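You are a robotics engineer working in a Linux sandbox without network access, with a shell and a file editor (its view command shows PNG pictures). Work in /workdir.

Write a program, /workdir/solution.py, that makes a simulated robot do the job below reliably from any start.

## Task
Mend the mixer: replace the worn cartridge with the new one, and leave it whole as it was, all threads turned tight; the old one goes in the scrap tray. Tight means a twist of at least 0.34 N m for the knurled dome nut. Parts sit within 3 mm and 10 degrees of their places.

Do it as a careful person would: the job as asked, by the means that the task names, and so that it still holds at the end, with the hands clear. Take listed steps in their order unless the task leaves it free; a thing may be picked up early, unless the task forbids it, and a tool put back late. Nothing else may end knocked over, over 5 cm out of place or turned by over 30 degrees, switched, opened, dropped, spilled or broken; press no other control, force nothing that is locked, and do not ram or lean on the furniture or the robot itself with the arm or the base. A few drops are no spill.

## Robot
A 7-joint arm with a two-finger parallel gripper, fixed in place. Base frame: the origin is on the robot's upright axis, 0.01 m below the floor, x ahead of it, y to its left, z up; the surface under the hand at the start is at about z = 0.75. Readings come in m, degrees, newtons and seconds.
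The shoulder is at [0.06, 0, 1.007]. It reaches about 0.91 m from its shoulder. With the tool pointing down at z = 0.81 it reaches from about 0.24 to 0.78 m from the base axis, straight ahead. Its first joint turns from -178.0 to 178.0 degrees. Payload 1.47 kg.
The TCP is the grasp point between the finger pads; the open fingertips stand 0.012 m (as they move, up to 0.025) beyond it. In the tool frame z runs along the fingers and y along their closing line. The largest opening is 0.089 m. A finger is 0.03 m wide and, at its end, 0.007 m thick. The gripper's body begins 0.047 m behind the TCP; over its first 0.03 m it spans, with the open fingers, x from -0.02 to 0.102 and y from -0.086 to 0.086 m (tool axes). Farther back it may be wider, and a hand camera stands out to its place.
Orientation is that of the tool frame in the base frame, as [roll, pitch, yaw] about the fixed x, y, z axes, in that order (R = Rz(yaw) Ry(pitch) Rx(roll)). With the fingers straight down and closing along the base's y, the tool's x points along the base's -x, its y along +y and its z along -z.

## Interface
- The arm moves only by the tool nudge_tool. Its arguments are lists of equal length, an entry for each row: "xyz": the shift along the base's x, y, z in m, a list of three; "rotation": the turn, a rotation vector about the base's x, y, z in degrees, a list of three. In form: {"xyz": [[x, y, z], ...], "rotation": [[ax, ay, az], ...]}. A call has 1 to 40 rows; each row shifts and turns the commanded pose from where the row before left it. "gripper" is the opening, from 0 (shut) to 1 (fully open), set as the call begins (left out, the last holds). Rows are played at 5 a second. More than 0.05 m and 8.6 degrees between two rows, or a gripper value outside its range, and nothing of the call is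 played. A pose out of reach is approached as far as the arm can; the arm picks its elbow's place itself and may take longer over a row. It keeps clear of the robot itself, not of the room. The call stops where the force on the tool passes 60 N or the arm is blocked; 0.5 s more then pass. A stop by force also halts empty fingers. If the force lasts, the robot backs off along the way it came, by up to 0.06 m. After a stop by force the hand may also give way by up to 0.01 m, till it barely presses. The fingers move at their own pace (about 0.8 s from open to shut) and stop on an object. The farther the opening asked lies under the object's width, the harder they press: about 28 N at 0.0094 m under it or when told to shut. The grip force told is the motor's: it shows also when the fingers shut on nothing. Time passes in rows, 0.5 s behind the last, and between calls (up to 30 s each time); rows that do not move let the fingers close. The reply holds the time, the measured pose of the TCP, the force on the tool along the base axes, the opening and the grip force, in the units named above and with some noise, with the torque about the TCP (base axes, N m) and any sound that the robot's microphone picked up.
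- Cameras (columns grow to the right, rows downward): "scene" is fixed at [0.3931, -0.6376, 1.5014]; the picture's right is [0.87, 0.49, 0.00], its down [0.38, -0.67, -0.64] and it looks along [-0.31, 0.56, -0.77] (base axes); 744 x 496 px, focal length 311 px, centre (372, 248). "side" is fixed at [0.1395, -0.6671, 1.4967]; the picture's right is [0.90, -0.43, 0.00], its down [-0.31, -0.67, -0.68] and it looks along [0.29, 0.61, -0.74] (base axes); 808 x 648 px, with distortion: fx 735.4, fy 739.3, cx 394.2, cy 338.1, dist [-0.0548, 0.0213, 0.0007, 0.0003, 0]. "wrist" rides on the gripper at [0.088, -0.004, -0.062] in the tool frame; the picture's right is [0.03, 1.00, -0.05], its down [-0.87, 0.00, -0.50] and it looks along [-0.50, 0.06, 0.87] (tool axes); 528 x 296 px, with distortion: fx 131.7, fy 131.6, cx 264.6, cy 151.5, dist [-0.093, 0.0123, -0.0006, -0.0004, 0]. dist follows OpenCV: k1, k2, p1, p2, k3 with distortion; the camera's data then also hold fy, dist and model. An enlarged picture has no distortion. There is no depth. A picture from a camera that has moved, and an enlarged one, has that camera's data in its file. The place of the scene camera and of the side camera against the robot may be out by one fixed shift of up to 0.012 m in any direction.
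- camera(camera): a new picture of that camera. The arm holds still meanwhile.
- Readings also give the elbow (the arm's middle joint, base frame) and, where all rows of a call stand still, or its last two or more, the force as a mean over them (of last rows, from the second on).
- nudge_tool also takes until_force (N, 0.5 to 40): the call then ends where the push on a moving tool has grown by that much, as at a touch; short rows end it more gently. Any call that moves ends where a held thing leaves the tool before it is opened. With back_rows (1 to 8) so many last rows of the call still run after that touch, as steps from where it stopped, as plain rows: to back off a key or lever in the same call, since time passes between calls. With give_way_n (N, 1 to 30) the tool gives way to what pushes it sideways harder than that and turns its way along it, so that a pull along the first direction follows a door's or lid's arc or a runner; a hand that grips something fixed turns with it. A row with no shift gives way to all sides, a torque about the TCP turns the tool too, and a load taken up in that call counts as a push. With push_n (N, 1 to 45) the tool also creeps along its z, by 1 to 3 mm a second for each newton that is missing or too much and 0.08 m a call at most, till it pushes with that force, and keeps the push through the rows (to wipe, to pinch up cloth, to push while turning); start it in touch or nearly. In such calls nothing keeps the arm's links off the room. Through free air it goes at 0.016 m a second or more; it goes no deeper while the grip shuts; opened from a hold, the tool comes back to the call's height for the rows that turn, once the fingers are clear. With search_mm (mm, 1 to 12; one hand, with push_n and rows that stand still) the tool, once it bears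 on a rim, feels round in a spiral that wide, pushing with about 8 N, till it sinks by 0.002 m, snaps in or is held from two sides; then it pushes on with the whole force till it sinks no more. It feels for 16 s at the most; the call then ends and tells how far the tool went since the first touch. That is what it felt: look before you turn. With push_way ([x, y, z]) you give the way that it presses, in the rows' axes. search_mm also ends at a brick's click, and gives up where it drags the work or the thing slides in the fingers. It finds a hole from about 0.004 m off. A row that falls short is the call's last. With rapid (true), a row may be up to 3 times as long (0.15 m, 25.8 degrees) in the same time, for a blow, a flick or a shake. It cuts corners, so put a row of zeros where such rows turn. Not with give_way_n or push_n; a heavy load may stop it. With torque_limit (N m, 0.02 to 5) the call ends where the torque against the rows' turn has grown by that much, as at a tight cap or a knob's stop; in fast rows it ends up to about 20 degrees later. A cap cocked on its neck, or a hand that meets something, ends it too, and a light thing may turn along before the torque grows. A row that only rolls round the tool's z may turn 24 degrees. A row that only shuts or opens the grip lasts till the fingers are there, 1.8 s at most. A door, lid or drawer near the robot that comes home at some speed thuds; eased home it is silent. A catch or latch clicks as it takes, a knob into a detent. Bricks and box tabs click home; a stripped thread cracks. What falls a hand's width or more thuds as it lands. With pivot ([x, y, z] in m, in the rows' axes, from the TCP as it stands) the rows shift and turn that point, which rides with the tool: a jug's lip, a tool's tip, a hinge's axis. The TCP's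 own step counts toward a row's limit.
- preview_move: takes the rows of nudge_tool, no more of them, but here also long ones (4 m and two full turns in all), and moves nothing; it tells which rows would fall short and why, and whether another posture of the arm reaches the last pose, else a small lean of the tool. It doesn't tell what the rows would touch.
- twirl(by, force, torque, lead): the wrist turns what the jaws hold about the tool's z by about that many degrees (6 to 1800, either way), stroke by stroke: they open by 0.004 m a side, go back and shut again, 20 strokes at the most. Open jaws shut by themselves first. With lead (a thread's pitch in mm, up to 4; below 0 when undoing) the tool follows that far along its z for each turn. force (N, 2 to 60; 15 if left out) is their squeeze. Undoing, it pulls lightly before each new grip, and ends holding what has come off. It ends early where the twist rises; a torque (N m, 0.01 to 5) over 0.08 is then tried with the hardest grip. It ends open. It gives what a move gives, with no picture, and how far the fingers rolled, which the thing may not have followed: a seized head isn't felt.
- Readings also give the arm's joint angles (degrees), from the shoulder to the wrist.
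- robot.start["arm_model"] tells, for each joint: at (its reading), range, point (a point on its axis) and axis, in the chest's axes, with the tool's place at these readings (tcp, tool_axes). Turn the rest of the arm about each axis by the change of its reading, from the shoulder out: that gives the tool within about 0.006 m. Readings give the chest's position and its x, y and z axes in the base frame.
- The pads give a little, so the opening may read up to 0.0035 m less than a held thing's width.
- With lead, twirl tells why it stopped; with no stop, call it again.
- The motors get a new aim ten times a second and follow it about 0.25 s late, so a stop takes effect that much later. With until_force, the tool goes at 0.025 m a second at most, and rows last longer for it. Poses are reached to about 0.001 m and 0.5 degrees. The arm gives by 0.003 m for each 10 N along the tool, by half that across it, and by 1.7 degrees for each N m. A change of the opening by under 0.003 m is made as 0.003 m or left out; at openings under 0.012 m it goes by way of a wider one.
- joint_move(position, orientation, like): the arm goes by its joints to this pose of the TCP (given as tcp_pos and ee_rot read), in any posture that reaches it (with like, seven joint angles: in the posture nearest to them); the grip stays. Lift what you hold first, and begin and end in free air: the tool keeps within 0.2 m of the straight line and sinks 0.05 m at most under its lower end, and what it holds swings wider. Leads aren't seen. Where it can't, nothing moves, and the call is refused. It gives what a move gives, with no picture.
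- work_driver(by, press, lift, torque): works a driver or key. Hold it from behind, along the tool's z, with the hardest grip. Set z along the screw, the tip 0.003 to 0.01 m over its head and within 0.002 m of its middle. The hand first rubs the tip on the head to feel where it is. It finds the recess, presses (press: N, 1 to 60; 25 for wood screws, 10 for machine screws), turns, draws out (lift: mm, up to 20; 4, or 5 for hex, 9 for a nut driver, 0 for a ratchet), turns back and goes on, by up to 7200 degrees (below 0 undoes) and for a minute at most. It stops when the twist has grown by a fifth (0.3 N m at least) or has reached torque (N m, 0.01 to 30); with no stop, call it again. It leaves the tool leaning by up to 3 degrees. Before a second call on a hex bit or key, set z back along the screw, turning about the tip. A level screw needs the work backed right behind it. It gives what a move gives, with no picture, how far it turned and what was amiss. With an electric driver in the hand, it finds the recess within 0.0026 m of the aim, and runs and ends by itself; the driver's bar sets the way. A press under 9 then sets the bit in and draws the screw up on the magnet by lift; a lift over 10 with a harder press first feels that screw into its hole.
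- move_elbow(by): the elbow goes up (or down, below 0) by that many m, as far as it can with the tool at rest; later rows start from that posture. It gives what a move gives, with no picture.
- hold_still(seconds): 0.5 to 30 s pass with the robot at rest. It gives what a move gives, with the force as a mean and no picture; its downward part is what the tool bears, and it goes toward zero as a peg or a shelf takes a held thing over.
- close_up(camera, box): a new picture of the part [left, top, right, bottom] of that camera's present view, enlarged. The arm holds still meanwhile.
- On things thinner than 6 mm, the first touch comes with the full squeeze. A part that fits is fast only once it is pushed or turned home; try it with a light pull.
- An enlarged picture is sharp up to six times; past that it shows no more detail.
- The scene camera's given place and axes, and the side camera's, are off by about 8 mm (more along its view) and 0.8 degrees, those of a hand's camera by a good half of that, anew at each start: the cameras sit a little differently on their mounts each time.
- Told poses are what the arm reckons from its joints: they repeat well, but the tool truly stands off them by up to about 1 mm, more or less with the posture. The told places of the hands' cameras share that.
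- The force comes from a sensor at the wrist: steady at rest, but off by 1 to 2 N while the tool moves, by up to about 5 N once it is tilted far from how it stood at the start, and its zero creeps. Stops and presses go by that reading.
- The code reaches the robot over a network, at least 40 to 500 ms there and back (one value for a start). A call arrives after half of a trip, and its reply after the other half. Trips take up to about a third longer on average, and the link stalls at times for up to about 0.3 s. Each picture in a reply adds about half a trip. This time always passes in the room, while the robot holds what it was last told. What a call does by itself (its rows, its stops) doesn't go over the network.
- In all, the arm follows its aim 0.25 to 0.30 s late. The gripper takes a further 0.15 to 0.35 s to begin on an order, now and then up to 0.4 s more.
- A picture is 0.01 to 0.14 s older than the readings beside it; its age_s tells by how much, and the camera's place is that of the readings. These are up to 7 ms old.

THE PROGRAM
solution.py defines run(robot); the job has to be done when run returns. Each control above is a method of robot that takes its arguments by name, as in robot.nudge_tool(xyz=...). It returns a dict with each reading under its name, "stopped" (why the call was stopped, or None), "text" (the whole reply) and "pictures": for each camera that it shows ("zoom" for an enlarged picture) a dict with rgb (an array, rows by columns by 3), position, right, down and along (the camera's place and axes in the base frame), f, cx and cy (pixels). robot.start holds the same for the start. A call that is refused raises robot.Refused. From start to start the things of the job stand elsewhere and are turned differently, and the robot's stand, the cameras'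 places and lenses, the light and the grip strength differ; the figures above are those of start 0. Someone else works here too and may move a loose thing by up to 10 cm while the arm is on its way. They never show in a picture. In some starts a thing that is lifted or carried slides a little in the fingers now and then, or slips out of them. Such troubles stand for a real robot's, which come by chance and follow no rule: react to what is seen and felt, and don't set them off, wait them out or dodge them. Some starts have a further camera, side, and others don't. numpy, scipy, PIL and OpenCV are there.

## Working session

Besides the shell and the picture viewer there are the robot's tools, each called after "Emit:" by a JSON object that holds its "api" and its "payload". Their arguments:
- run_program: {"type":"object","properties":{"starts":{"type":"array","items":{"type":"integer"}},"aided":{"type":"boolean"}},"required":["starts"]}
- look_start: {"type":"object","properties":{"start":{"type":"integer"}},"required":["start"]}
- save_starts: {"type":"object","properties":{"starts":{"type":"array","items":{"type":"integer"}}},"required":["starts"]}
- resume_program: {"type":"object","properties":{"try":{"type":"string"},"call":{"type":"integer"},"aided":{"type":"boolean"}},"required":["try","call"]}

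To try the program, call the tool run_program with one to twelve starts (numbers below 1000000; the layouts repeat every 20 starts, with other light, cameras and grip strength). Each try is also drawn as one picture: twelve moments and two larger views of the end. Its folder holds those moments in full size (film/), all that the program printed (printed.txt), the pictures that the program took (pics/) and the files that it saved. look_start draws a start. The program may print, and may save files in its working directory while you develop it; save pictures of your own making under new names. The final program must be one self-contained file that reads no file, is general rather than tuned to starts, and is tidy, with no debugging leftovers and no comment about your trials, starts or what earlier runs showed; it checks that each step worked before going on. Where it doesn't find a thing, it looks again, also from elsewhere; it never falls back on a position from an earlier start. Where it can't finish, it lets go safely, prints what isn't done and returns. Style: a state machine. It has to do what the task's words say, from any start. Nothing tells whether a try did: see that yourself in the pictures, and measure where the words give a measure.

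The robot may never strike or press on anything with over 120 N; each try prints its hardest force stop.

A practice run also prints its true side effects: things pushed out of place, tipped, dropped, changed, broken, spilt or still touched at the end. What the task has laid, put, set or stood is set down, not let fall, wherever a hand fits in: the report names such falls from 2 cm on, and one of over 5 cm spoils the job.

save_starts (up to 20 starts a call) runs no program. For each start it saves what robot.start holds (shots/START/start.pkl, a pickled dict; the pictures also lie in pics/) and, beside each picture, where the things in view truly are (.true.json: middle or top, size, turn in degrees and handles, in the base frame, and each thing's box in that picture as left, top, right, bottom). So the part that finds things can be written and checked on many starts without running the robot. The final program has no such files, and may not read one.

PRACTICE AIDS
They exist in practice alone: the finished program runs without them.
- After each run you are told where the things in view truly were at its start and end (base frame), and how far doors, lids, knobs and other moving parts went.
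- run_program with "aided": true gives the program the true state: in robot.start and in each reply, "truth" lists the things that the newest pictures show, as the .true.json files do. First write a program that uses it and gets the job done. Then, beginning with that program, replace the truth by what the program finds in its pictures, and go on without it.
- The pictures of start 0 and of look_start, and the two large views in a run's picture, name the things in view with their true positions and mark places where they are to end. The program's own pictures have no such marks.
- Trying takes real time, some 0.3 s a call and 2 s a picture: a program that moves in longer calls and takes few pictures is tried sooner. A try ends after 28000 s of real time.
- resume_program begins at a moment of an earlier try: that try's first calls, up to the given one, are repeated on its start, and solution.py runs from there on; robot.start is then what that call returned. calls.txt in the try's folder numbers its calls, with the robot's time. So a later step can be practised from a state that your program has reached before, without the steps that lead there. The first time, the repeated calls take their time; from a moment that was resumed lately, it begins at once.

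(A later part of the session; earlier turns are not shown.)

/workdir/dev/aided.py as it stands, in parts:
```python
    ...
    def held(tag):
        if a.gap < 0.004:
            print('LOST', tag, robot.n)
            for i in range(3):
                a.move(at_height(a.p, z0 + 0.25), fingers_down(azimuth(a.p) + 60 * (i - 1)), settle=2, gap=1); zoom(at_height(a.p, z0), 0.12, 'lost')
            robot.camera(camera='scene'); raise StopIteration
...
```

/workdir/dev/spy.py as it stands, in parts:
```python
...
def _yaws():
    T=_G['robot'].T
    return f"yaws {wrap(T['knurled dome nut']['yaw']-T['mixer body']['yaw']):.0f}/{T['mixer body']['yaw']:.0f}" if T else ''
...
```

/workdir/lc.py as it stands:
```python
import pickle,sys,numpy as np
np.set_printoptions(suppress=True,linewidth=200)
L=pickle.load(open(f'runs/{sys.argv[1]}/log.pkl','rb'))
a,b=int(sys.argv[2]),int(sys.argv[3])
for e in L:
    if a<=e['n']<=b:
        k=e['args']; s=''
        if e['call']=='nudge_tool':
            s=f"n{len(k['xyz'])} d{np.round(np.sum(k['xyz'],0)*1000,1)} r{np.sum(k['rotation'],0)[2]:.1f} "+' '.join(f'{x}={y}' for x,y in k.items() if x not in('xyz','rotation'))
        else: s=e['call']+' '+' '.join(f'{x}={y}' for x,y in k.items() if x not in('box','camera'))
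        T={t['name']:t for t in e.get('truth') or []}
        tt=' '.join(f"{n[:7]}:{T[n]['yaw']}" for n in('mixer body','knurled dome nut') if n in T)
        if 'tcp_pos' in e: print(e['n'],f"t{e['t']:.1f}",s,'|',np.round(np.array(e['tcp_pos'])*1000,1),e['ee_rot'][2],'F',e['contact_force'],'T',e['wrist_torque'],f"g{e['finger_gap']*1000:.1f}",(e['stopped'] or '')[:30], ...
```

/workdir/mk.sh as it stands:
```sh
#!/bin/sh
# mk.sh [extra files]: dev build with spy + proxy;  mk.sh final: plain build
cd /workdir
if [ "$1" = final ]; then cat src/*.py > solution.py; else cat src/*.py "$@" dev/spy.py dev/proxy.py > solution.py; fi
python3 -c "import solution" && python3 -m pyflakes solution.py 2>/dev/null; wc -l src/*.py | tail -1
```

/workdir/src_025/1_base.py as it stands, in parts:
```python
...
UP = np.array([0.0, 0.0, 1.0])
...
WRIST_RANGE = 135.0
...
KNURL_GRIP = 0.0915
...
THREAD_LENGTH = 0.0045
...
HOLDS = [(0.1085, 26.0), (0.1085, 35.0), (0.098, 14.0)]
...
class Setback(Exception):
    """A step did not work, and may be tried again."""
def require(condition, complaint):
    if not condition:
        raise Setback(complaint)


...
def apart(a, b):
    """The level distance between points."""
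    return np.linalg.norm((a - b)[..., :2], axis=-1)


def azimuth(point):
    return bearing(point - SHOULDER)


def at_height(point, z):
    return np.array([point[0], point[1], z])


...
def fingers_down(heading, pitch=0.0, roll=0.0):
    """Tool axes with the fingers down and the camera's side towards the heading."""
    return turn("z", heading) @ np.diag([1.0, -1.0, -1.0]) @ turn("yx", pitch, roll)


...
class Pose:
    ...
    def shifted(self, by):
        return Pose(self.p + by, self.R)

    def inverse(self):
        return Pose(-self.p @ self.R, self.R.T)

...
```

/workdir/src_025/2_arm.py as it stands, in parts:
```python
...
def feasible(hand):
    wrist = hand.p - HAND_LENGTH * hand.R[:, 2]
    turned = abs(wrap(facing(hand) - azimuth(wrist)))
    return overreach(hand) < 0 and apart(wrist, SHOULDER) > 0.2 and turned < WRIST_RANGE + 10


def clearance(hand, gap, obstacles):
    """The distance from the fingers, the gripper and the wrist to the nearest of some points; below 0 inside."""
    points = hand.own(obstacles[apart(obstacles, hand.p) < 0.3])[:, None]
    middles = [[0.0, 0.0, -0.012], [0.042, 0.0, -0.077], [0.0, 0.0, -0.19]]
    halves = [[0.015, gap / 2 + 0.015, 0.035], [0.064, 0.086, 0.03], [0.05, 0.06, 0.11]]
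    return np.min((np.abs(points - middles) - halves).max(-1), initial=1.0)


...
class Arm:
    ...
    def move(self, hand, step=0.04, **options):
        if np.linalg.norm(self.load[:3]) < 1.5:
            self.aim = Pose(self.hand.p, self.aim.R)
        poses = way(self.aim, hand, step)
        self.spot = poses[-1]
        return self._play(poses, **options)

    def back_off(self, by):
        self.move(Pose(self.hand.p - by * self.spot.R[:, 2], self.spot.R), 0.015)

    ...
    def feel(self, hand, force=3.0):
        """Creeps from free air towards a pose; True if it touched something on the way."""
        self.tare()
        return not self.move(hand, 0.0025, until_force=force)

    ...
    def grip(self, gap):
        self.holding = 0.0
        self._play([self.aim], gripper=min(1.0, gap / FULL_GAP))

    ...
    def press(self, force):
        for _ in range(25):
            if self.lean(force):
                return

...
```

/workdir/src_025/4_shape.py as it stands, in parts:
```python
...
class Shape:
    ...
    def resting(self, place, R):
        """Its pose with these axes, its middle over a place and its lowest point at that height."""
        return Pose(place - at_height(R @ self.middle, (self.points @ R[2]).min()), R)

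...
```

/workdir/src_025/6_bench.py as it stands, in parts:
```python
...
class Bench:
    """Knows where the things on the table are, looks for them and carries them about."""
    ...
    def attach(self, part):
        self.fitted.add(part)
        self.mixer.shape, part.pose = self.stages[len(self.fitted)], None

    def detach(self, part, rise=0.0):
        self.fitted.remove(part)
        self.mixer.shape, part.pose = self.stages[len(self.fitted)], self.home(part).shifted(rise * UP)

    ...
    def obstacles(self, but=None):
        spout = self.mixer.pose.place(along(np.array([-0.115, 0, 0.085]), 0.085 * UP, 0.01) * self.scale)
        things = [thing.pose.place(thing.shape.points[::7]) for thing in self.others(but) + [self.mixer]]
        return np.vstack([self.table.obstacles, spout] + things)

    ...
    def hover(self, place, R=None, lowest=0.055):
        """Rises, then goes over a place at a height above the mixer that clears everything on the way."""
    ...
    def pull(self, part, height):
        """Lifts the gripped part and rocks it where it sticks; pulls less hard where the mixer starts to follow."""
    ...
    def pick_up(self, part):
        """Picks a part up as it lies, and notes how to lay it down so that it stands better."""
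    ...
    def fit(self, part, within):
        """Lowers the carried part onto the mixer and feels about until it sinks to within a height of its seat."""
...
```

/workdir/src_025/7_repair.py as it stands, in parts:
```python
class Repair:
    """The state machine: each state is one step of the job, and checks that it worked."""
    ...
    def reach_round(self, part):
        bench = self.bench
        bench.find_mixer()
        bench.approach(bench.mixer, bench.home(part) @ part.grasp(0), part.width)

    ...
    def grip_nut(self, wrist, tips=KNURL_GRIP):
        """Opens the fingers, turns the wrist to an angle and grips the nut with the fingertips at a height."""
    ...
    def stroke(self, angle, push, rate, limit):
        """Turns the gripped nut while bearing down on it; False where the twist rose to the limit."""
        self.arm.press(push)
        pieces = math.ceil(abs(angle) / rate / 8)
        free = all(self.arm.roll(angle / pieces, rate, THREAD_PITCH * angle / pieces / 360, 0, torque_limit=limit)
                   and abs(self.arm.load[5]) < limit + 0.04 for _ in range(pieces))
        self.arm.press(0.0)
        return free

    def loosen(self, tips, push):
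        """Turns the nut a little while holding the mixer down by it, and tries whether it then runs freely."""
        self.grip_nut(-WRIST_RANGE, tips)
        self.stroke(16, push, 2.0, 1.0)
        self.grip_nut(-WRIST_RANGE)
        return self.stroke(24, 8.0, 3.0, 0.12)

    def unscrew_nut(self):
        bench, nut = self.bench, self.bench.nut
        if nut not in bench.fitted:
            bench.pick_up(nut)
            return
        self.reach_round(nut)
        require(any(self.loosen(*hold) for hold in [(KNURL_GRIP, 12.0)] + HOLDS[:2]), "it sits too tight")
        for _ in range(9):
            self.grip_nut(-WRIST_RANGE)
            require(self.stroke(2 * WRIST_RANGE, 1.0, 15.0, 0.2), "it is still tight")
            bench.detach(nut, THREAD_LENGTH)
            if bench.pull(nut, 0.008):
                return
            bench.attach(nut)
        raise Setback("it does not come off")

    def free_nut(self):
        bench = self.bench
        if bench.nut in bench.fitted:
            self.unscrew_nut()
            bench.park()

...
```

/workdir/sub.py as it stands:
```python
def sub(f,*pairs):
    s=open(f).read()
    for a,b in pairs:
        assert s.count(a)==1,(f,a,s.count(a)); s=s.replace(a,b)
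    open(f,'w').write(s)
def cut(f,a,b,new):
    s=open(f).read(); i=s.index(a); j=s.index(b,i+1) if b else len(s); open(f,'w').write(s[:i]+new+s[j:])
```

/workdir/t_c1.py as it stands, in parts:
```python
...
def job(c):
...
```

```bash
cd /workdir && python3 lc.py 025_start32 160 272 | cut -c1-190 | sed 's/gripper=\(0\.[0-9][0-9]\)[0-9]*/g=\1/; s/torque_limit/tl/; s/mixer b/m/; s/knurled/n/; s/, /,/g; s/  */ /g'
```

```text
160 t319.7 n7 d[-0.6 -0.6 -6.9] r0.0 | [504.4 485.8 848. ] -177.4 F [2.4,2.2,1.6] T [-0.2,0.16,0.04] g50.0 m:-49.0 n:-9.0
161 t321.1 n4 d[0. 0. 1.4] r0.0 | [504.4 485.8 848. ] -177.4 F [2.8,2.6,0.2] T [-0.13,0.11,0.04] g50.0 m:-49.0 n:-9.0
162 t322.7 n3 d[0. 0. 0.] r0.0 g=0.70 | [503.2 484.9 847.7] -177.4 F [0.2,0.2,0.0] T [-0.02,0.03,0.0] g62.7 m:-49.0 n:-9.0
163 t326.3 n15 d[0. 0. 0.] r-270.0 | [504. 485.4 847.3] -87.4 F [0.3,0.0,0.0] T [0.0,0.04,0.01] g62.7 m:-49.0 n:-9.0
164 t327.5 n3 d[-0.6 -0.2 -0.3] r0.0 | [502.8 484.5 847.5] -87.4 F [0.2,0.1,0.0] T [-0.01,0.03,0.01] g62.7 m:-49.0 n:-9.0
165 t329.9 n3 d[0. 0. 0.] r0.0 gripper=0.0 | [504.9 484.6 848.1] -87.6 F [2.5,-1.0,0.6] T [0.22,-0.03,0.02] g50.0 m:-49.0 n:-9.0
166 t331.3 n4 d[-0.1 -0.1 -0.5] r0.0 | [504.8 484.7 848.1] -87.6 F [2.5,-1.2,0.8] T [0.25,-0.03,0.03] g50.0 m:-49.0 n:-9.0
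167 t333.5 n7 d[0. 0. 0.4] r90.0 tl=0.2 | [505.4 485.1 848.4] 2.4 F [6.2,3.4,-0.1] T [0.08,-0.07,0.0] g50.0 m:-49.0 n:81.0
168 t335.5 n7 d[0. 0. 0.4] r90.0 tl=0.2 | [504.5 486.2 848.2] 92.2 F [4.8,3.3,-0.1] T [0.04,-0.05,0.02] g50.0 m:-49.0 n:170.0
169 t337.5 n7 d[0. 0. 0.4] r90.0 tl=0.2 | [503.6 485.4 848.2] -177.4 F [2.9,2.3,0.0] T [-0.05,-0.01,0.01] g50.0 m:-49.0 n:-99.0
170 t339.1 n4 d[0.1 0.1 0.1] r0.0 | [503.6 485.4 848.1] -177.4 F [2.7,1.9,-0.2] T [-0.02,-0.02,0.01] g50.0 m:-49.0 n:-99.0
171 t340.9 n6 d[0.6 0.6 5.6] r-0.0 | [503.5 485.6 852.7] -177.6 F [0.2,0.0,-2.3] T [0.0,0.04,0.02] g50.0 m:-49.0 n:-99.0
172 t342.5 n5 d[0.2 0.2 3.6] r0.0 | [503.4 485.3 856.6] -177.6 F [0.1,0.1,-2.2] T [-0.01,0.01,0.0] g50.0 m:-49.0 n:-99.0
173 t344.2 n5 d[-0.8 -0.8 77.4] r0.0 | [502.2 484.9 935. ] -177.6 F [0.2,0.0,-0.3] T [0.01,0.03,0.01] g1.5 stopped in row 4: the held thi m:-49.0 n:-101.0
174 t345.9 n3 d[0. 0. 0.] r0.0 g=0.18 | [502.5 484.9 934.8] -177.6 F [0.1,0.2,0.1] T [-0.02,0.01,0.01] g16.8 m:-49.0 n:-101.0
175 t347.1 n3 d[0. 0. 0.5] r0.0 | [502.5 484.9 934.9] -177.6 F [0.0,0.0,0.2] T [0.01,0.0,0.0] g16.8 m:-49.0 n:-101.0
176 t348.3 n3 d[ 0. 0. -0.5] r0.0 | [502.4 484.9 934.9] -177.6 F [-0.1,-0.1,0.1] T [0.02,-0.01,0.01] g16.8 m:-49.0 n:-101.0
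177 t350.5 n3 d[0. 0. 0.] r0.0 gripper=1.0 | [502.4 484.9 934.9] -177.6 F [0.1,0.2,0.1] T [-0.02,0.01,0.01] g88.7 m:-49.0 n:-101.0
178 t354.9 n19 d[-0.2 0. -0.5] r-134.8 | [502. 484.8 934.8] 47.8 F [0.1,0.0,-0.2] T [0.0,0.01,0.01] g88.7 m:-49.0 n:-101.0
180 t362.0 n11 d[24.8 -9.4 -0.4] r-70.1 | [526.7 475.8 934.5] -22.2 F [0.1,0.0,-0.1] T [0.01,0.02,0.01] g88.7 m:-49.0 n:-101.0
182 t366.7 n20 d[-34.5 31.4 -0.1] r140.0 | [491.9 506.8 934.3] 117.5 F [0.0,0.0,-0.2] T [0.01,0.0,0.01] g88.7 m:-49.0 n:-101.0
184 t372.6 n3 d[0. 0. 0.] r0.0 gripper=1.0 | [491.9 506.9 934.4] 117.5 F [0.1,-0.2,-0.4] T [0.02,0.02,0.01] g88.7 m:-49.0 n:-101.0
185 t373.8 n3 d[0. 0. 0.9] r0.0 | [491.8 506.9 935.5] 117.5 F [0.2,-0.1,0.0] T [0.02,0.04,0.01] g88.7 m:-49.0 n:-101.0
186 t376.8 n12 d[ 11.6 -21.7 -1.1] r-78.9 | [504.5 485.5 934.3] 38.8 F [0.2,0.1,-0.1] T [-0.01,0.03,0.0] g88.7 m:-49.0 n:-101.0
188 t381.6 n3 d[-0.3 0. 0.1] r2.0 | [504. 485.2 934. ] 40.9 F [0.2,0.1,-0.1] T [0.0,0.03,0.01] g88.7 m:-49.0 n:-101.0
189 t383.2 n3 d[0. 0. 0.] r0.0 g=0.74 | [504. 485.2 934. ] 40.9 F [-0.1,0.0,-0.2] T [0.01,-0.01,0.01] g66.0 m:-49.0 n:-101.0
190 t384.6 n4 d[ 0.2 0.3 -40.9] r0.0 | [504. 485.6 893.1] 40.9 F [0.2,0.2,0.0] T [-0.03,0.03,0.01] g66.0 m:-49.0 n:-101.0
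192 t390.1 n23 d[ 0.2 -0.1 -50. ] r0.0 until_force=4.0 | [503.7 485.5 843.2] 40.9 F [0.1,0.0,0.1] T [0.02,0.03,0.01] g66.0 m:-49.0 n:-101.0
193 t391.3 n3 d[0. 0. 0.] r0.0 g=0.70 | [503.7 485.4 843.2] 40.9 F [0.2,-0.1,-0.1] T [0.02,0.04,0.01] g62.7 m:-49.0 n:-101.0
194 t393.5 n8 d[0. 0. 0.] r-128.2 | [504.1 485.4 843.1] -87.3 F [0.5,0.0,0.0] T [0.0,0.07,0.02] g62.7 m:-49.0 n:-101.0
195 t394.7 n3 d[0.1 0.1 3.9] r-0.0 | [504. 485.4 847.4] -87.3 F [0.3,0.1,-0.2] T [-0.02,0.04,0.0] g62.7 m:-49.0 n:-101.0
196 t397.0 n3 d[0. 0. 0.] r0.0 gripper=0.0 | [504.9 485.4 847.2] -87.4 F [3.0,-0.9,-0.1] T [-0.09,-0.18,0.02] g50.0 m:-49.0 n:-101.0
197 t399.0 n7 d[-0.7 -0.8 -7.6] r0.0 | [504.9 485.4 847.2] -87.4 F [-0.9,-4.0,10.1] T [-0.07,-0.11,0.0] g50.3 m:-49.0 n:-101.0
198 t400.6 n5 d[-1.4 -1.5 -1.7] r-0.0 | [504.9 485.4 847.2] -87.4 F [2.1,-1.3,11.1] T [0.06,-0.13,0.0] g50.3 m:-49.0 n:-101.0
199 t402.0 n4 d[-0.1 0. -1.3] r0.0 | [504.9 485.4 847.2] -87.4 F [1.6,-2.1,12.4] T [0.06,-0.11,0.0] g50.3 m:-49.0 n:-101.0
200 t403.4 n9 d[0. 0. 0.1] r16.0 tl=1.0 | [504.9 485.6 847. ] -84.7 F [2.4,0.7,0.1] T [-0.01,0.12,-0.03] g50.3 stopped in row 5: the torque g m:-49.0 n:-99.0
201 t404.8 n4 d[0. 0. 0.2] r0.0 | [504.9 485.6 847. ] -84.7 F [1.6,1.2,0.2] T [-0.08,0.17,-0.01] g50.3 m:-49.0 n:-99.0
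202 t406.4 n3 d[0. 0. 0.] r0.0 g=0.70 | [505. 485.6 847. ] -84.7 F [0.1,0.1,0.2] T [-0.01,0.03,0.01] g63.2 m:-49.0 n:-99.0
203 t407.6 n3 d[0. 0. 0.] r-2.8 | [504.9 485.6 847. ] -87.5 F [0.2,0.2,0.1] T [-0.03,0.03,0.01] g63.2 m:-49.0 n:-99.0
204 t408.8 n3 d[-0.7 -0.1 0. ] r0.0 | [504.9 485.6 847. ] -87.5 F [0.2,0.2,0.1] T [-0.04,0.03,0.01] g63.2 m:-49.0 n:-99.0
205 t411.2 n3 d[0. 0. 0.] r0.0 gripper=0.0 | [504.9 485.6 847.1] -87.5 F [0.1,0.3,0.1] T [-0.05,0.01,0.01] g50.0 m:-49.0 n:-99.0
206 t413.2 n7 d[-0.8 -0.8 -7.6] r0.0 | [504.9 485.6 847. ] -87.5 F [0.1,-1.0,8.7] T [-0.19,0.24,0.01] g50.0 m:-49.0 n:-99.0
207 t414.6 n4 d[-0.7 -0.8 0.6] r-0.0 | [504.9 485.6 847. ] -87.5 F [0.8,0.5,7.9] T [-0.02,0.14,0.0] g50.0 m:-49.0 n:-99.0
208 t415.6 n9 d[0. 0. 0.1] r24.0 tl=0.12 | [504.9 485.5 847. ] -86.4 F [0.2,-0.4,0.6] T [0.05,0.02,-0.03] g50.0 stopped in row 3: the torque g m:-49.0 n:-98.0
209 t417.0 n4 d[0. 0. 0.6] r0.0 | [504.9 485.5 847. ] -86.4 F [0.3,-0.5,0.2] T [0.0,0.05,0.01] g50.0 m:-49.0 n:-98.0
210 t418.6 n3 d[0. 0. 0.] r0.0 g=0.70 | [504.9 485.5 847. ] -86.4 F [0.3,0.2,0.1] T [-0.03,0.04,0.01] g62.7 m:-49.0 n:-98.0
211 t419.8 n3 d[0. 0. 0.] r-1.1 | [504.9 485.5 847. ] -87.4 F [0.2,0.1,0.1] T [-0.01,0.03,0.01] g62.7 m:-49.0 n:-98.0
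212 t421.6 n6 d[-0.7 0. 16.6] r0.0 | [504.5 485.4 864.5] -87.4 F [0.0,0.2,0.0] T [-0.03,0.01,0.0] g62.7 m:-49.0 n:-98.0
213 t423.2 n3 d[0. 0. 0.] r0.0 gripper=0.0 | [504.8 485.4 864.4] -87.5 F [2.6,0.3,0.0] T [-0.03,-0.01,0.01] g50.0 m:-49.0 n:-99.0
214 t425.2 n7 d[-0.7 -0.7 -7.7] r-0.0 | [504.8 485.4 864.4] -87.5 F [-1.2,-3.2,10.3] T [-0.08,-0.13,-0.01] g50.0 m:-49.0 n:-99.0
215 t427.5 n8 d[-1.9 -2. -7.7] r-0.0 | [504.8 485.4 864.4] -87.5 F [-0.8,-3.2,17.8] T [-0.04,-0.03,0.0] g50.0 m:-49.0 n:-99.0
216 t429.5 n7 d[-1.4 -1.5 -7.7] r-0.0 | [504.9 485.4 864.3] -87.5 F [-0.4,-1.6,26.5] T [-0.12,-0.13,-0.01] g50.0 m:-49.0 n:-98.0
217 t430.9 n4 d[-0.7 -0.8 0.4] r-0.0 | [504.9 485.4 864.3] -87.5 F [1.7,0.7,25.5] T [-0.1,-0.08,-0.02] g50.0 m:-49.0 n:-98.0
218 t434.1 n9 d[0. 0. 0.1] r16.0 tl=1.0 | [505.3 483.9 859.3] -72.9 F [4.3,1.6,18.3] T [0.09,-0.17,-0.67] g50.8 m:-49.0 n:-98.0
219 t436.3 n8 d[2.8 3. 7.7] r0.0 | [505.3 484. 859.3] -72.7 F [2.5,-1.4,11.5] T [-0.03,0.01,-0.48] g50.8 m:-49.0 n:-98.0
220 t438.3 n7 d[1.2 1.3 7.7] r0.0 | [505.3 484. 859.3] -72.7 F [3.3,-0.2,2.5] T [-0.05,0.11,-0.49] g50.8 m:-49.0 n:-98.0
221 t439.9 n5 d[0.7 0.7 2.6] r0.0 | [505.3 484.1 859.3] -72.7 F [2.6,-1.6,0.7] T [0.03,0.05,-0.49] g50.8 m:-49.0 n:-98.0
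222 t441.3 n4 d[0. 0. 0.6] r0.0 | [505.3 484.1 859.3] -72.7 F [3.1,-1.0,0.0] T [0.04,0.02,-0.49] g50.8 m:-49.0 n:-98.0
223 t443.1 n3 d[0. 0. 0.] r0.0 g=0.70 | [503.7 486. 860.2] -71.7 F [0.0,0.0,0.1] T [0.0,-0.01,0.01] g62.4 m:-49.0 n:-98.0
224 t444.4 n3 d[0. 0. 0.] r-15.9 | [503.9 486.1 860. ] -87.7 F [0.1,0.0,-0.2] T [0.01,0.01,0.01] g62.4 m:-49.0 n:-98.0
225 t446.0 n5 d[ 0.3 -0.6 -13. ] r0.0 | [504.5 485.3 847.3] -87.6 F [0.2,0.3,0.1] T [-0.04,0.03,0.0] g62.4 m:-49.0 n:-98.0
226 t447.8 n3 d[0. 0. 0.] r0.0 gripper=0.0 | [504.6 485.2 847.5] -87.6 F [-0.3,-0.1,0.1] T [0.01,0.01,-0.01] g50.0 m:-49.0 n:-98.0
227 t449.8 n7 d[-0.8 -0.8 -7.6] r-0.0 | [504.6 485.3 847.4] -87.6 F [-1.8,-3.2,10.2] T [0.07,0.19,0.0] g50.0 m:-49.0 n:-98.0
228 t451.4 n5 d[-0.7 -0.8 1.9] r0.0 | [504.6 485.3 847.4] -87.6 F [1.1,0.8,6.5] T [0.03,0.13,0.0] g50.0 m:-49.0 n:-98.0
229 t452.8 n4 d[ 0.1 0.1 -1.4] r0.0 | [504.6 485.3 847.4] -87.6 F [0.4,0.2,8.1] T [0.0,0.14,0.0] g50.0 m:-49.0 n:-98.0
230 t453.7 n9 d[0. 0. 0.1] r24.0 tl=0.12 | [504.6 485.3 847.4] -87.6 F [-0.3,0.0,0.6] T [0.02,0.01,-0.01] g50.0 stopped in row 2: the torque g m:-49.0 n:-99.0
231 t455.1 n4 d[0. 0. 0.5] r0.0 | [504.6 485.3 847.4] -87.6 F [0.4,0.1,0.0] T [0.08,0.06,-0.01] g50.0 m:-49.0 n:-99.0
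232 t456.9 n3 d[0. 0. 0.] r0.0 g=0.70 | [504.6 485.3 847.4] -87.6 F [-0.1,0.0,-0.1] T [-0.01,-0.01,0.0] g62.7 m:-49.0 n:-99.0
233 t458.1 n3 d[0. 0. 0.] r0.1 | [504.6 485.3 847.4] -87.6 F [0.0,-0.1,0.2] T [0.02,0.01,0.0] g62.7 m:-49.0 n:-99.0
234 t459.9 n6 d[-0.4 0.2 16.2] r0.0 | [504.9 485. 864.3] -87.6 F [0.2,0.0,-0.2] T [0.01,0.03,0.0] g62.7 m:-49.0 n:-99.0
235 t461.7 n3 d[0. 0. 0.] r0.0 gripper=0.0 | [505. 485. 864.1] -87.6 F [0.0,0.1,-0.1] T [-0.01,0.02,0.01] g50.0 m:-49.0 n:-99.0
236 t463.8 n7 d[-0.7 -0.7 -7.7] r-0.0 | [505. 485. 864.1] -87.6 F [-1.5,-2.4,10.2] T [-0.05,0.12,0.0] g50.0 m:-49.0 n:-99.0
237 t465.9 n8 d[-1.8 -2. -7.7] r-0.0 | [505. 485.1 864.1] -87.6 F [-1.1,-2.4,17.8] T [0.0,0.25,-0.01] g50.0 m:-49.0 n:-99.0
238 t468.0 n7 d[-1.4 -1.5 -7.7] r-0.0 | [505. 485.1 864. ] -87.6 F [-2.2,-3.6,27.1] T [-0.01,0.11,-0.02] g50.0 m:-49.0 n:-99.0
239 t470.4 n8 d[-1.7 -1.8 -7.7] r-0.0 | [505.1 485.4 861.5] -87.5 F [0.2,-0.7,32.1] T [-0.01,0.03,-0.01] g50.0 m:-49.0 n:-99.0
240 t472.0 n5 d[-0.5 -0.5 -2.9] r0.0 | [504.9 485.2 859.1] -87.5 F [0.8,0.7,32.2] T [0.03,-0.08,-0.01] g50.0 m:-49.0 n:-99.0
241 t473.6 n5 d[-0.1 -0.1 -2.5] r0.0 | [504.8 485.2 857. ] -87.5 F [0.9,0.4,32.2] T [0.03,-0.02,0.01] g50.0 m:-49.0 n:-99.0
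242 t475.2 n5 d[ 0. -0.1 -2.7] r0.0 | [504.9 485. 853.7] -87.5 F [0.6,0.3,32.0] T [-0.02,-0.01,0.0] g50.0 m:-49.0 n:-99.0
243 t476.8 n5 d[-0.1 -0.1 -2.2] r0.0 | [504.9 485. 850.9] -87.5 F [0.6,0.2,31.6] T [0.01,-0.03,-0.01] g50.0 m:-49.0 n:-99.0
244 t478.4 n5 d[ 0. 0. -3.4] r0.0 | [505. 485.1 848.8] -87.5 F [0.3,0.1,32.0] T [-0.04,-0.01,0.0] g50.0 m:-49.0 n:-99.0
245 t480.0 n5 d[-0.1 -0.1 -2.7] r0.0 | [504.9 485.3 845.9] -87.5 F [0.4,-0.2,32.1] T [-0.01,0.0,0.01] g50.0 m:-49.0 n:-99.0
246 t481.6 n5 d[ 0. -0.1 -2.8] r0.0 | [504.8 485.1 842.2] -87.5 F [0.8,0.0,31.3] T [-0.02,0.01,0.0] g50.0 m:-49.0 n:-99.0
247 t483.3 n5 d[-0.1 0. -3.3] r0.0 | [504.9 485.2 841.3] -87.5 F [-1.0,-1.5,34.7] T [-0.08,0.1,0.01] g49.6 m:-49.0 n:-99.0
248 t484.7 n4 d[-0.3 -0.3 -0.5] r0.0 | [504.9 485.2 841.3] -87.5 F [0.8,0.7,34.4] T [-0.09,0.09,-0.01] g49.6 m:-49.0 n:-99.0
249 t485.8 n9 d[0. 0. 0.1] r16.0 tl=1.0 | [504.9 485.4 841.4] -87.1 F [-1.9,-2.7,3.1] T [-0.09,-0.01,-0.01] g49.6 stopped in row 3: the torque g m:-49.0 n:-98.0
250 t487.4 n5 d[0. 0. 3.] r0.0 | [505. 485.4 842.5] -87.1 F [-0.1,0.1,-2.1] T [-0.02,0.0,0.01] g49.6 m:-49.0 n:-98.0
251 t489.0 n5 d[ 0. 0. -2.1] r0.0 | [505.1 485.4 841.4] -87.1 F [0.3,0.3,-0.8] T [-0.03,0.04,0.0] g49.6 m:-49.0 n:-98.0
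252 t490.4 n4 d[ 0. 0. -1.1] r0.0 | [505.1 485.4 841.3] -87.1 F [0.3,0.1,2.1] T [-0.06,0.12,0.02] g49.6 m:-49.0 n:-98.0
253 t492.0 n3 d[0. 0. 0.] r0.0 g=0.70 | [505.1 485.7 840.5] -87.1 F [0.0,0.1,-0.1] T [-0.01,0.01,0.01] g63.6 m:-49.0 n:-98.0
254 t493.2 n3 d[0. 0. 0.] r-0.4 | [505.1 485.7 840.5] -87.6 F [0.1,0.0,0.0] T [-0.01,0.01,0.01] g63.6 m:-49.0 n:-98.0
255 t494.7 n4 d[-0.9 -0.2 6.5] r0.0 | [505. 485.6 846.9] -87.6 F [-0.1,0.1,0.0] T [-0.02,-0.01,0.01] g63.6 m:-49.0 n:-98.0
256 t496.5 n3 d[0. 0. 0.] r0.0 gripper=0.0 | [504.7 485.7 846.8] -87.6 F [0.2,0.2,0.0] T [-0.01,-0.03,0.01] g50.0 m:-49.0 n:-98.0
257 t498.5 n7 d[-0.8 -0.8 -7.7] r0.0 | [504.6 485.5 846.8] -87.6 F [-0.2,-0.7,8.8] T [-0.16,0.13,0.02] g50.0 m:-49.0 n:-98.0
258 t499.9 n4 d[-0.7 -0.8 0.7] r-0.0 | [504.6 485.5 846.8] -87.6 F [0.1,0.1,8.0] T [-0.09,-0.08,0.01] g50.0 m:-49.0 n:-98.0
259 t502.3 n9 d[0. 0. 0.1] r24.0 tl=0.12 | [504.7 485.1 846.8] -63.9 F [0.0,0.1,8.5] T [-0.04,-0.1,-0.01] g50.0 m:-49.0 n:-75.0
260 t505.2 n7 d[1.4 1.5 7.7] r0.0 | [504.8 484.9 847.7] -63.3 F [0.4,0.4,-0.3] T [-0.01,0.0,0.01] g50.0 m:-49.0 n:-74.0
261 t506.7 n4 d[ 0.1 0.1 -0.1] r0.0 | [504.8 484.9 847.8] -63.3 F [0.1,0.3,-0.1] T [-0.04,0.0,0.01] g50.0 m:-49.0 n:-74.0
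262 t509.3 n3 d[0. 0. 0.] r0.0 g=0.70 | [504.7 484.9 847.6] -63.3 F [0.2,0.1,-0.1] T [-0.02,0.03,0.01] g62.7 m:-49.0 n:-74.0
263 t510.8 n4 d[0. 0. 0.] r-24.0 | [504.8 485.3 847.7] -87.4 F [0.1,0.2,0.0] T [-0.04,0.01,0.01] g62.7 m:-49.0 n:-74.0
264 t512.0 n3 d[-0.6 0.2 -0.7] r0.0 | [503.7 485.7 847.3] -87.4 F [0.0,0.2,0.0] T [-0.02,0.0,0.02] g62.7 m:-49.0 n:-74.0
265 t513.8 n3 d[0. 0. 0.] r0.0 gripper=0.0 | [504.5 485.4 848. ] -87.5 F [2.5,-0.4,1.8] T [-0.03,0.03,0.01] g50.0 m:-49.0 n:-75.0
266 t515.2 n4 d[-0.2 -0.2 -0.1] r0.0 | [504.5 485.5 848. ] -87.5 F [2.5,-0.2,1.7] T [-0.03,0.02,0.01] g50.0 m:-49.0 n:-75.0
267 t517.5 n7 d[0. 0. 0.4] r90.0 tl=0.2 | [504.7 485.7 848. ] 2.8 F [4.5,2.0,0.0] T [0.02,-0.09,0.01] g50.0 m:-49.0 n:15.0
268 t519.6 n7 d[0. 0. 0.4] r90.0 tl=0.2 | [504.3 485.8 848.1] 92.7 F [4.8,2.0,-0.1] T [0.01,-0.04,0.0] g50.0 m:-49.0 n:105.0
269 t521.6 n7 d[0. 0. 0.4] r90.0 tl=0.2 | [504.2 485.5 848. ] -177.3 F [2.4,2.0,-0.4] T [-0.02,0.06,0.0] g50.0 m:-49.0 n:-165.0
270 t523.0 n4 d[ 0.2 0.2 -0.3] r0.0 | [504.2 485.5 848. ] -177.4 F [0.8,0.7,0.0] T [-0.07,0.05,0.01] g50.0 m:-49.0 n:-165.0
271 t524.8 n6 d[0.5 0.6 5.6] r0.0 | [504.8 486.4 853.1] -177.4 F [0.1,0.2,-2.3] T [-0.03,0.02,0.01] g50.0 m:-49.0 n:-165.0
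272 t526.4 n5 d[0.2 0.2 3.5] r-0.0 | [504.8 486.2 857. ] -177.4 F [0.1,0.2,-2.3] T [-0.04,0.02,0.0] g50.0 m:-49.0 n:-165.0
```

```bash
cd /workdir && cat > dev/x1.py <<'E'

def _prep(job):
    b,arm=job.bench,job.arm; nut=b.nut
    def lift(tag):
        b.detach(nut,THREAD_LENGTH); ok=b.pull(nut,0.008); print(tag,'pull',ok,_yaws())
        if ok:
            b.fit(nut,THREAD_LENGTH+.002)
        b.attach(nut); return ok
    job.reach_round(nut); job.grip_nut(0)
    lift('plain')
    arm.press(12.); arm.press(0.); lift('after push')
    print('undo',job.stroke(10,8.,2.,.12),_yaws()); lift('after undo')
    print('in',job.stroke(-20,6.,4.,.12),_yaws()); lift('after 20 in')
    print('undo',job.stroke(40,1.,4.,.12),_yaws()); lift('after 40 out')
    job.grip_nut(0)
    print('in',job.stroke(-120,6.,7.,.12),_yaws()); lift('after 120 in')
    print('undo',job.stroke(240,1.,15.,.2),_yaws()); lift('after 240 out')
    arm.grip(.07); arm.back_off(.05)
E
python3 mkr.py 025_start32 185 done dev/x1.py
```

```text
 1396 total
```

Emit:
{"api": "resume_program", "payload": {"try": "025_start32", "call": 185, "aided": true}}

```text
start 32: the program ran to its end; ended at 565 s after 98 calls; force stops 0; side effects: none; picture: runs/026_start32/film.png
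truly, at the start (base frame, m): mixer body middle [0.479, 0.465, 0.781], turned -51.0 degrees; new cartridge middle [0.325, 0.428, 0.773], turned 68.0 degrees; knurled dome nut middle [0.504, 0.485, 0.835], turned -51.0 degrees; mixer lever middle [0.479, 0.465, 0.871], turned -51.0 degrees; fct scrap top [0.674, 0.097, 0.74], turned -36.0 degrees; white spares tray middle [0.308, 0.422, 0.741], turned -36.0 degrees
truly, at the end (base frame, m): mixer body middle [0.481, 0.465, 0.781], turned -49.0 degrees; new cartridge middle [0.325, 0.428, 0.773], turned 68.0 degrees; knurled dome nut middle [0.505, 0.486, 0.839], turned 43.0 degrees; mixer lever middle [0.564, 0.275, 0.753], turned -61.0 degrees; worn cartridge middle [0.504, 0.486, 0.837], turned -49.0 degrees; fct scrap top [0.674, 0.097, 0.74], turned -36.0 degrees; mixer leaflet middle [0.677, 0.573, 0.861], turned -43.0 degrees; white spares tray middle [0.308, 0.422, 0.741], turned -36.0 degrees; green t-shirt middle [0.279, 0.799, 0.771], its own corners (two of the hem, then the upper outer ends) [[0.222, 0.743, 0.739], [0.26, 0.811, 0.737], [0.364, 0.745, 0.737], [0.186, 0.804, 0.738]], the middle of its top edge [0.381, 0.832, 0.737], 17% lying open
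plain pull True yaws -52/-49
after push pull True yaws -51/-49
undo False yaws -49/-49
after undo pull True yaws -49/-49
in True yaws -69/-49
after 20 in pull False yaws -68/-49
undo True yaws -29/-49
after 40 out pull True yaws -29/-49
in True yaws -147/-49
after 120 in pull False yaws -147/-49
undo True yaws 93/-49
after 240 out pull True yaws 93/-49
calls 98 wall 198
```

```bash
cd /workdir && python3 - <<'E'
from sub import *
cut('src/7_repair.py','    def unscrew_nut(self):','    def free_nut(self):','''    def lift_nut(self):
        """Tries with a light pull whether the gripped nut is off its thread, and if so carries it."""
        bench = self.bench
        bench.detach(bench.nut, THREAD_LENGTH)
        if not bench.pull(bench.nut, 0.008):
            bench.attach(bench.nut)
        return bench.carried is bench.nut

    def unscrew_nut(self):
        bench = self.bench
        if bench.nut not in bench.fitted:
            bench.pick_up(bench.nut)
            return
        self.reach_round(bench.nut)
        self.grip_nut(-WRIST_RANGE)
        if self.lift_nut():
            return
        require(any(self.loosen(*hold) for hold in [(KNURL_GRIP, 12.0)] + HOLDS[:2]), "it sits too tight")
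        for _ in range(9):
            self.grip_nut(-WRIST_RANGE)
            free = self.stroke(2 * WRIST_RANGE, 1.0, 15.0, 0.2)
            if self.lift_nut():
                return
            require(free, "it is still tight")
        raise Setback("it does not come off")

''')
E
cat > dev/x2.py <<'E'

# practice only: tip parts over to exercise the recoveries
_DONE=set()
def _tip(b,target):
    part=b.carried
    if part.name in _DONE: return
    _DONE.add(part.name); arm=b.arm
    rng=np.random.default_rng(int(b.scale*1e6)+len(_DONE))
    for k in range(200):
        place=at_height(arm.hand.p+rng.uniform(.2,.8)*(target-arm.hand.p)+rng.normal(0,.02+k/2000,3),b.table.z)
        room=b.table.room.flat[apart(b.table.places,place).argmin()]
        R=fingers_down(azimuth(place)+rng.uniform(-100,100),rng.uniform(50,62))
        hand=part.shape.resting(place+.012*UP,R@b.held.R)@b.held.inverse()
        if room>.04 and feasible(hand) and clearance(hand,.08,b.obstacles())>.015: break
    else: return
    b.hover(hand.p,hand.R); arm.move(hand.shifted(.03*UP),.02); arm.feel(hand); arm.grip(arm.gap+.03)
    raise Setback('TEST tipped '+part.name)
_fit0=Bench.fit
def _fit(self,part,within):
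    if part is not self.lever: _tip(self,self.mixer.pose.p)
    return _fit0(self,part,within)
Bench.fit=_fit
_scrap0=Repair.scrap_worn
def _scrap(self):
    _tip(self.bench,self.bench.tray); return _scrap0(self)
Repair.scrap_worn=_scrap
E
./mk.sh dev/x2.py
```

```text
 1406 total
```

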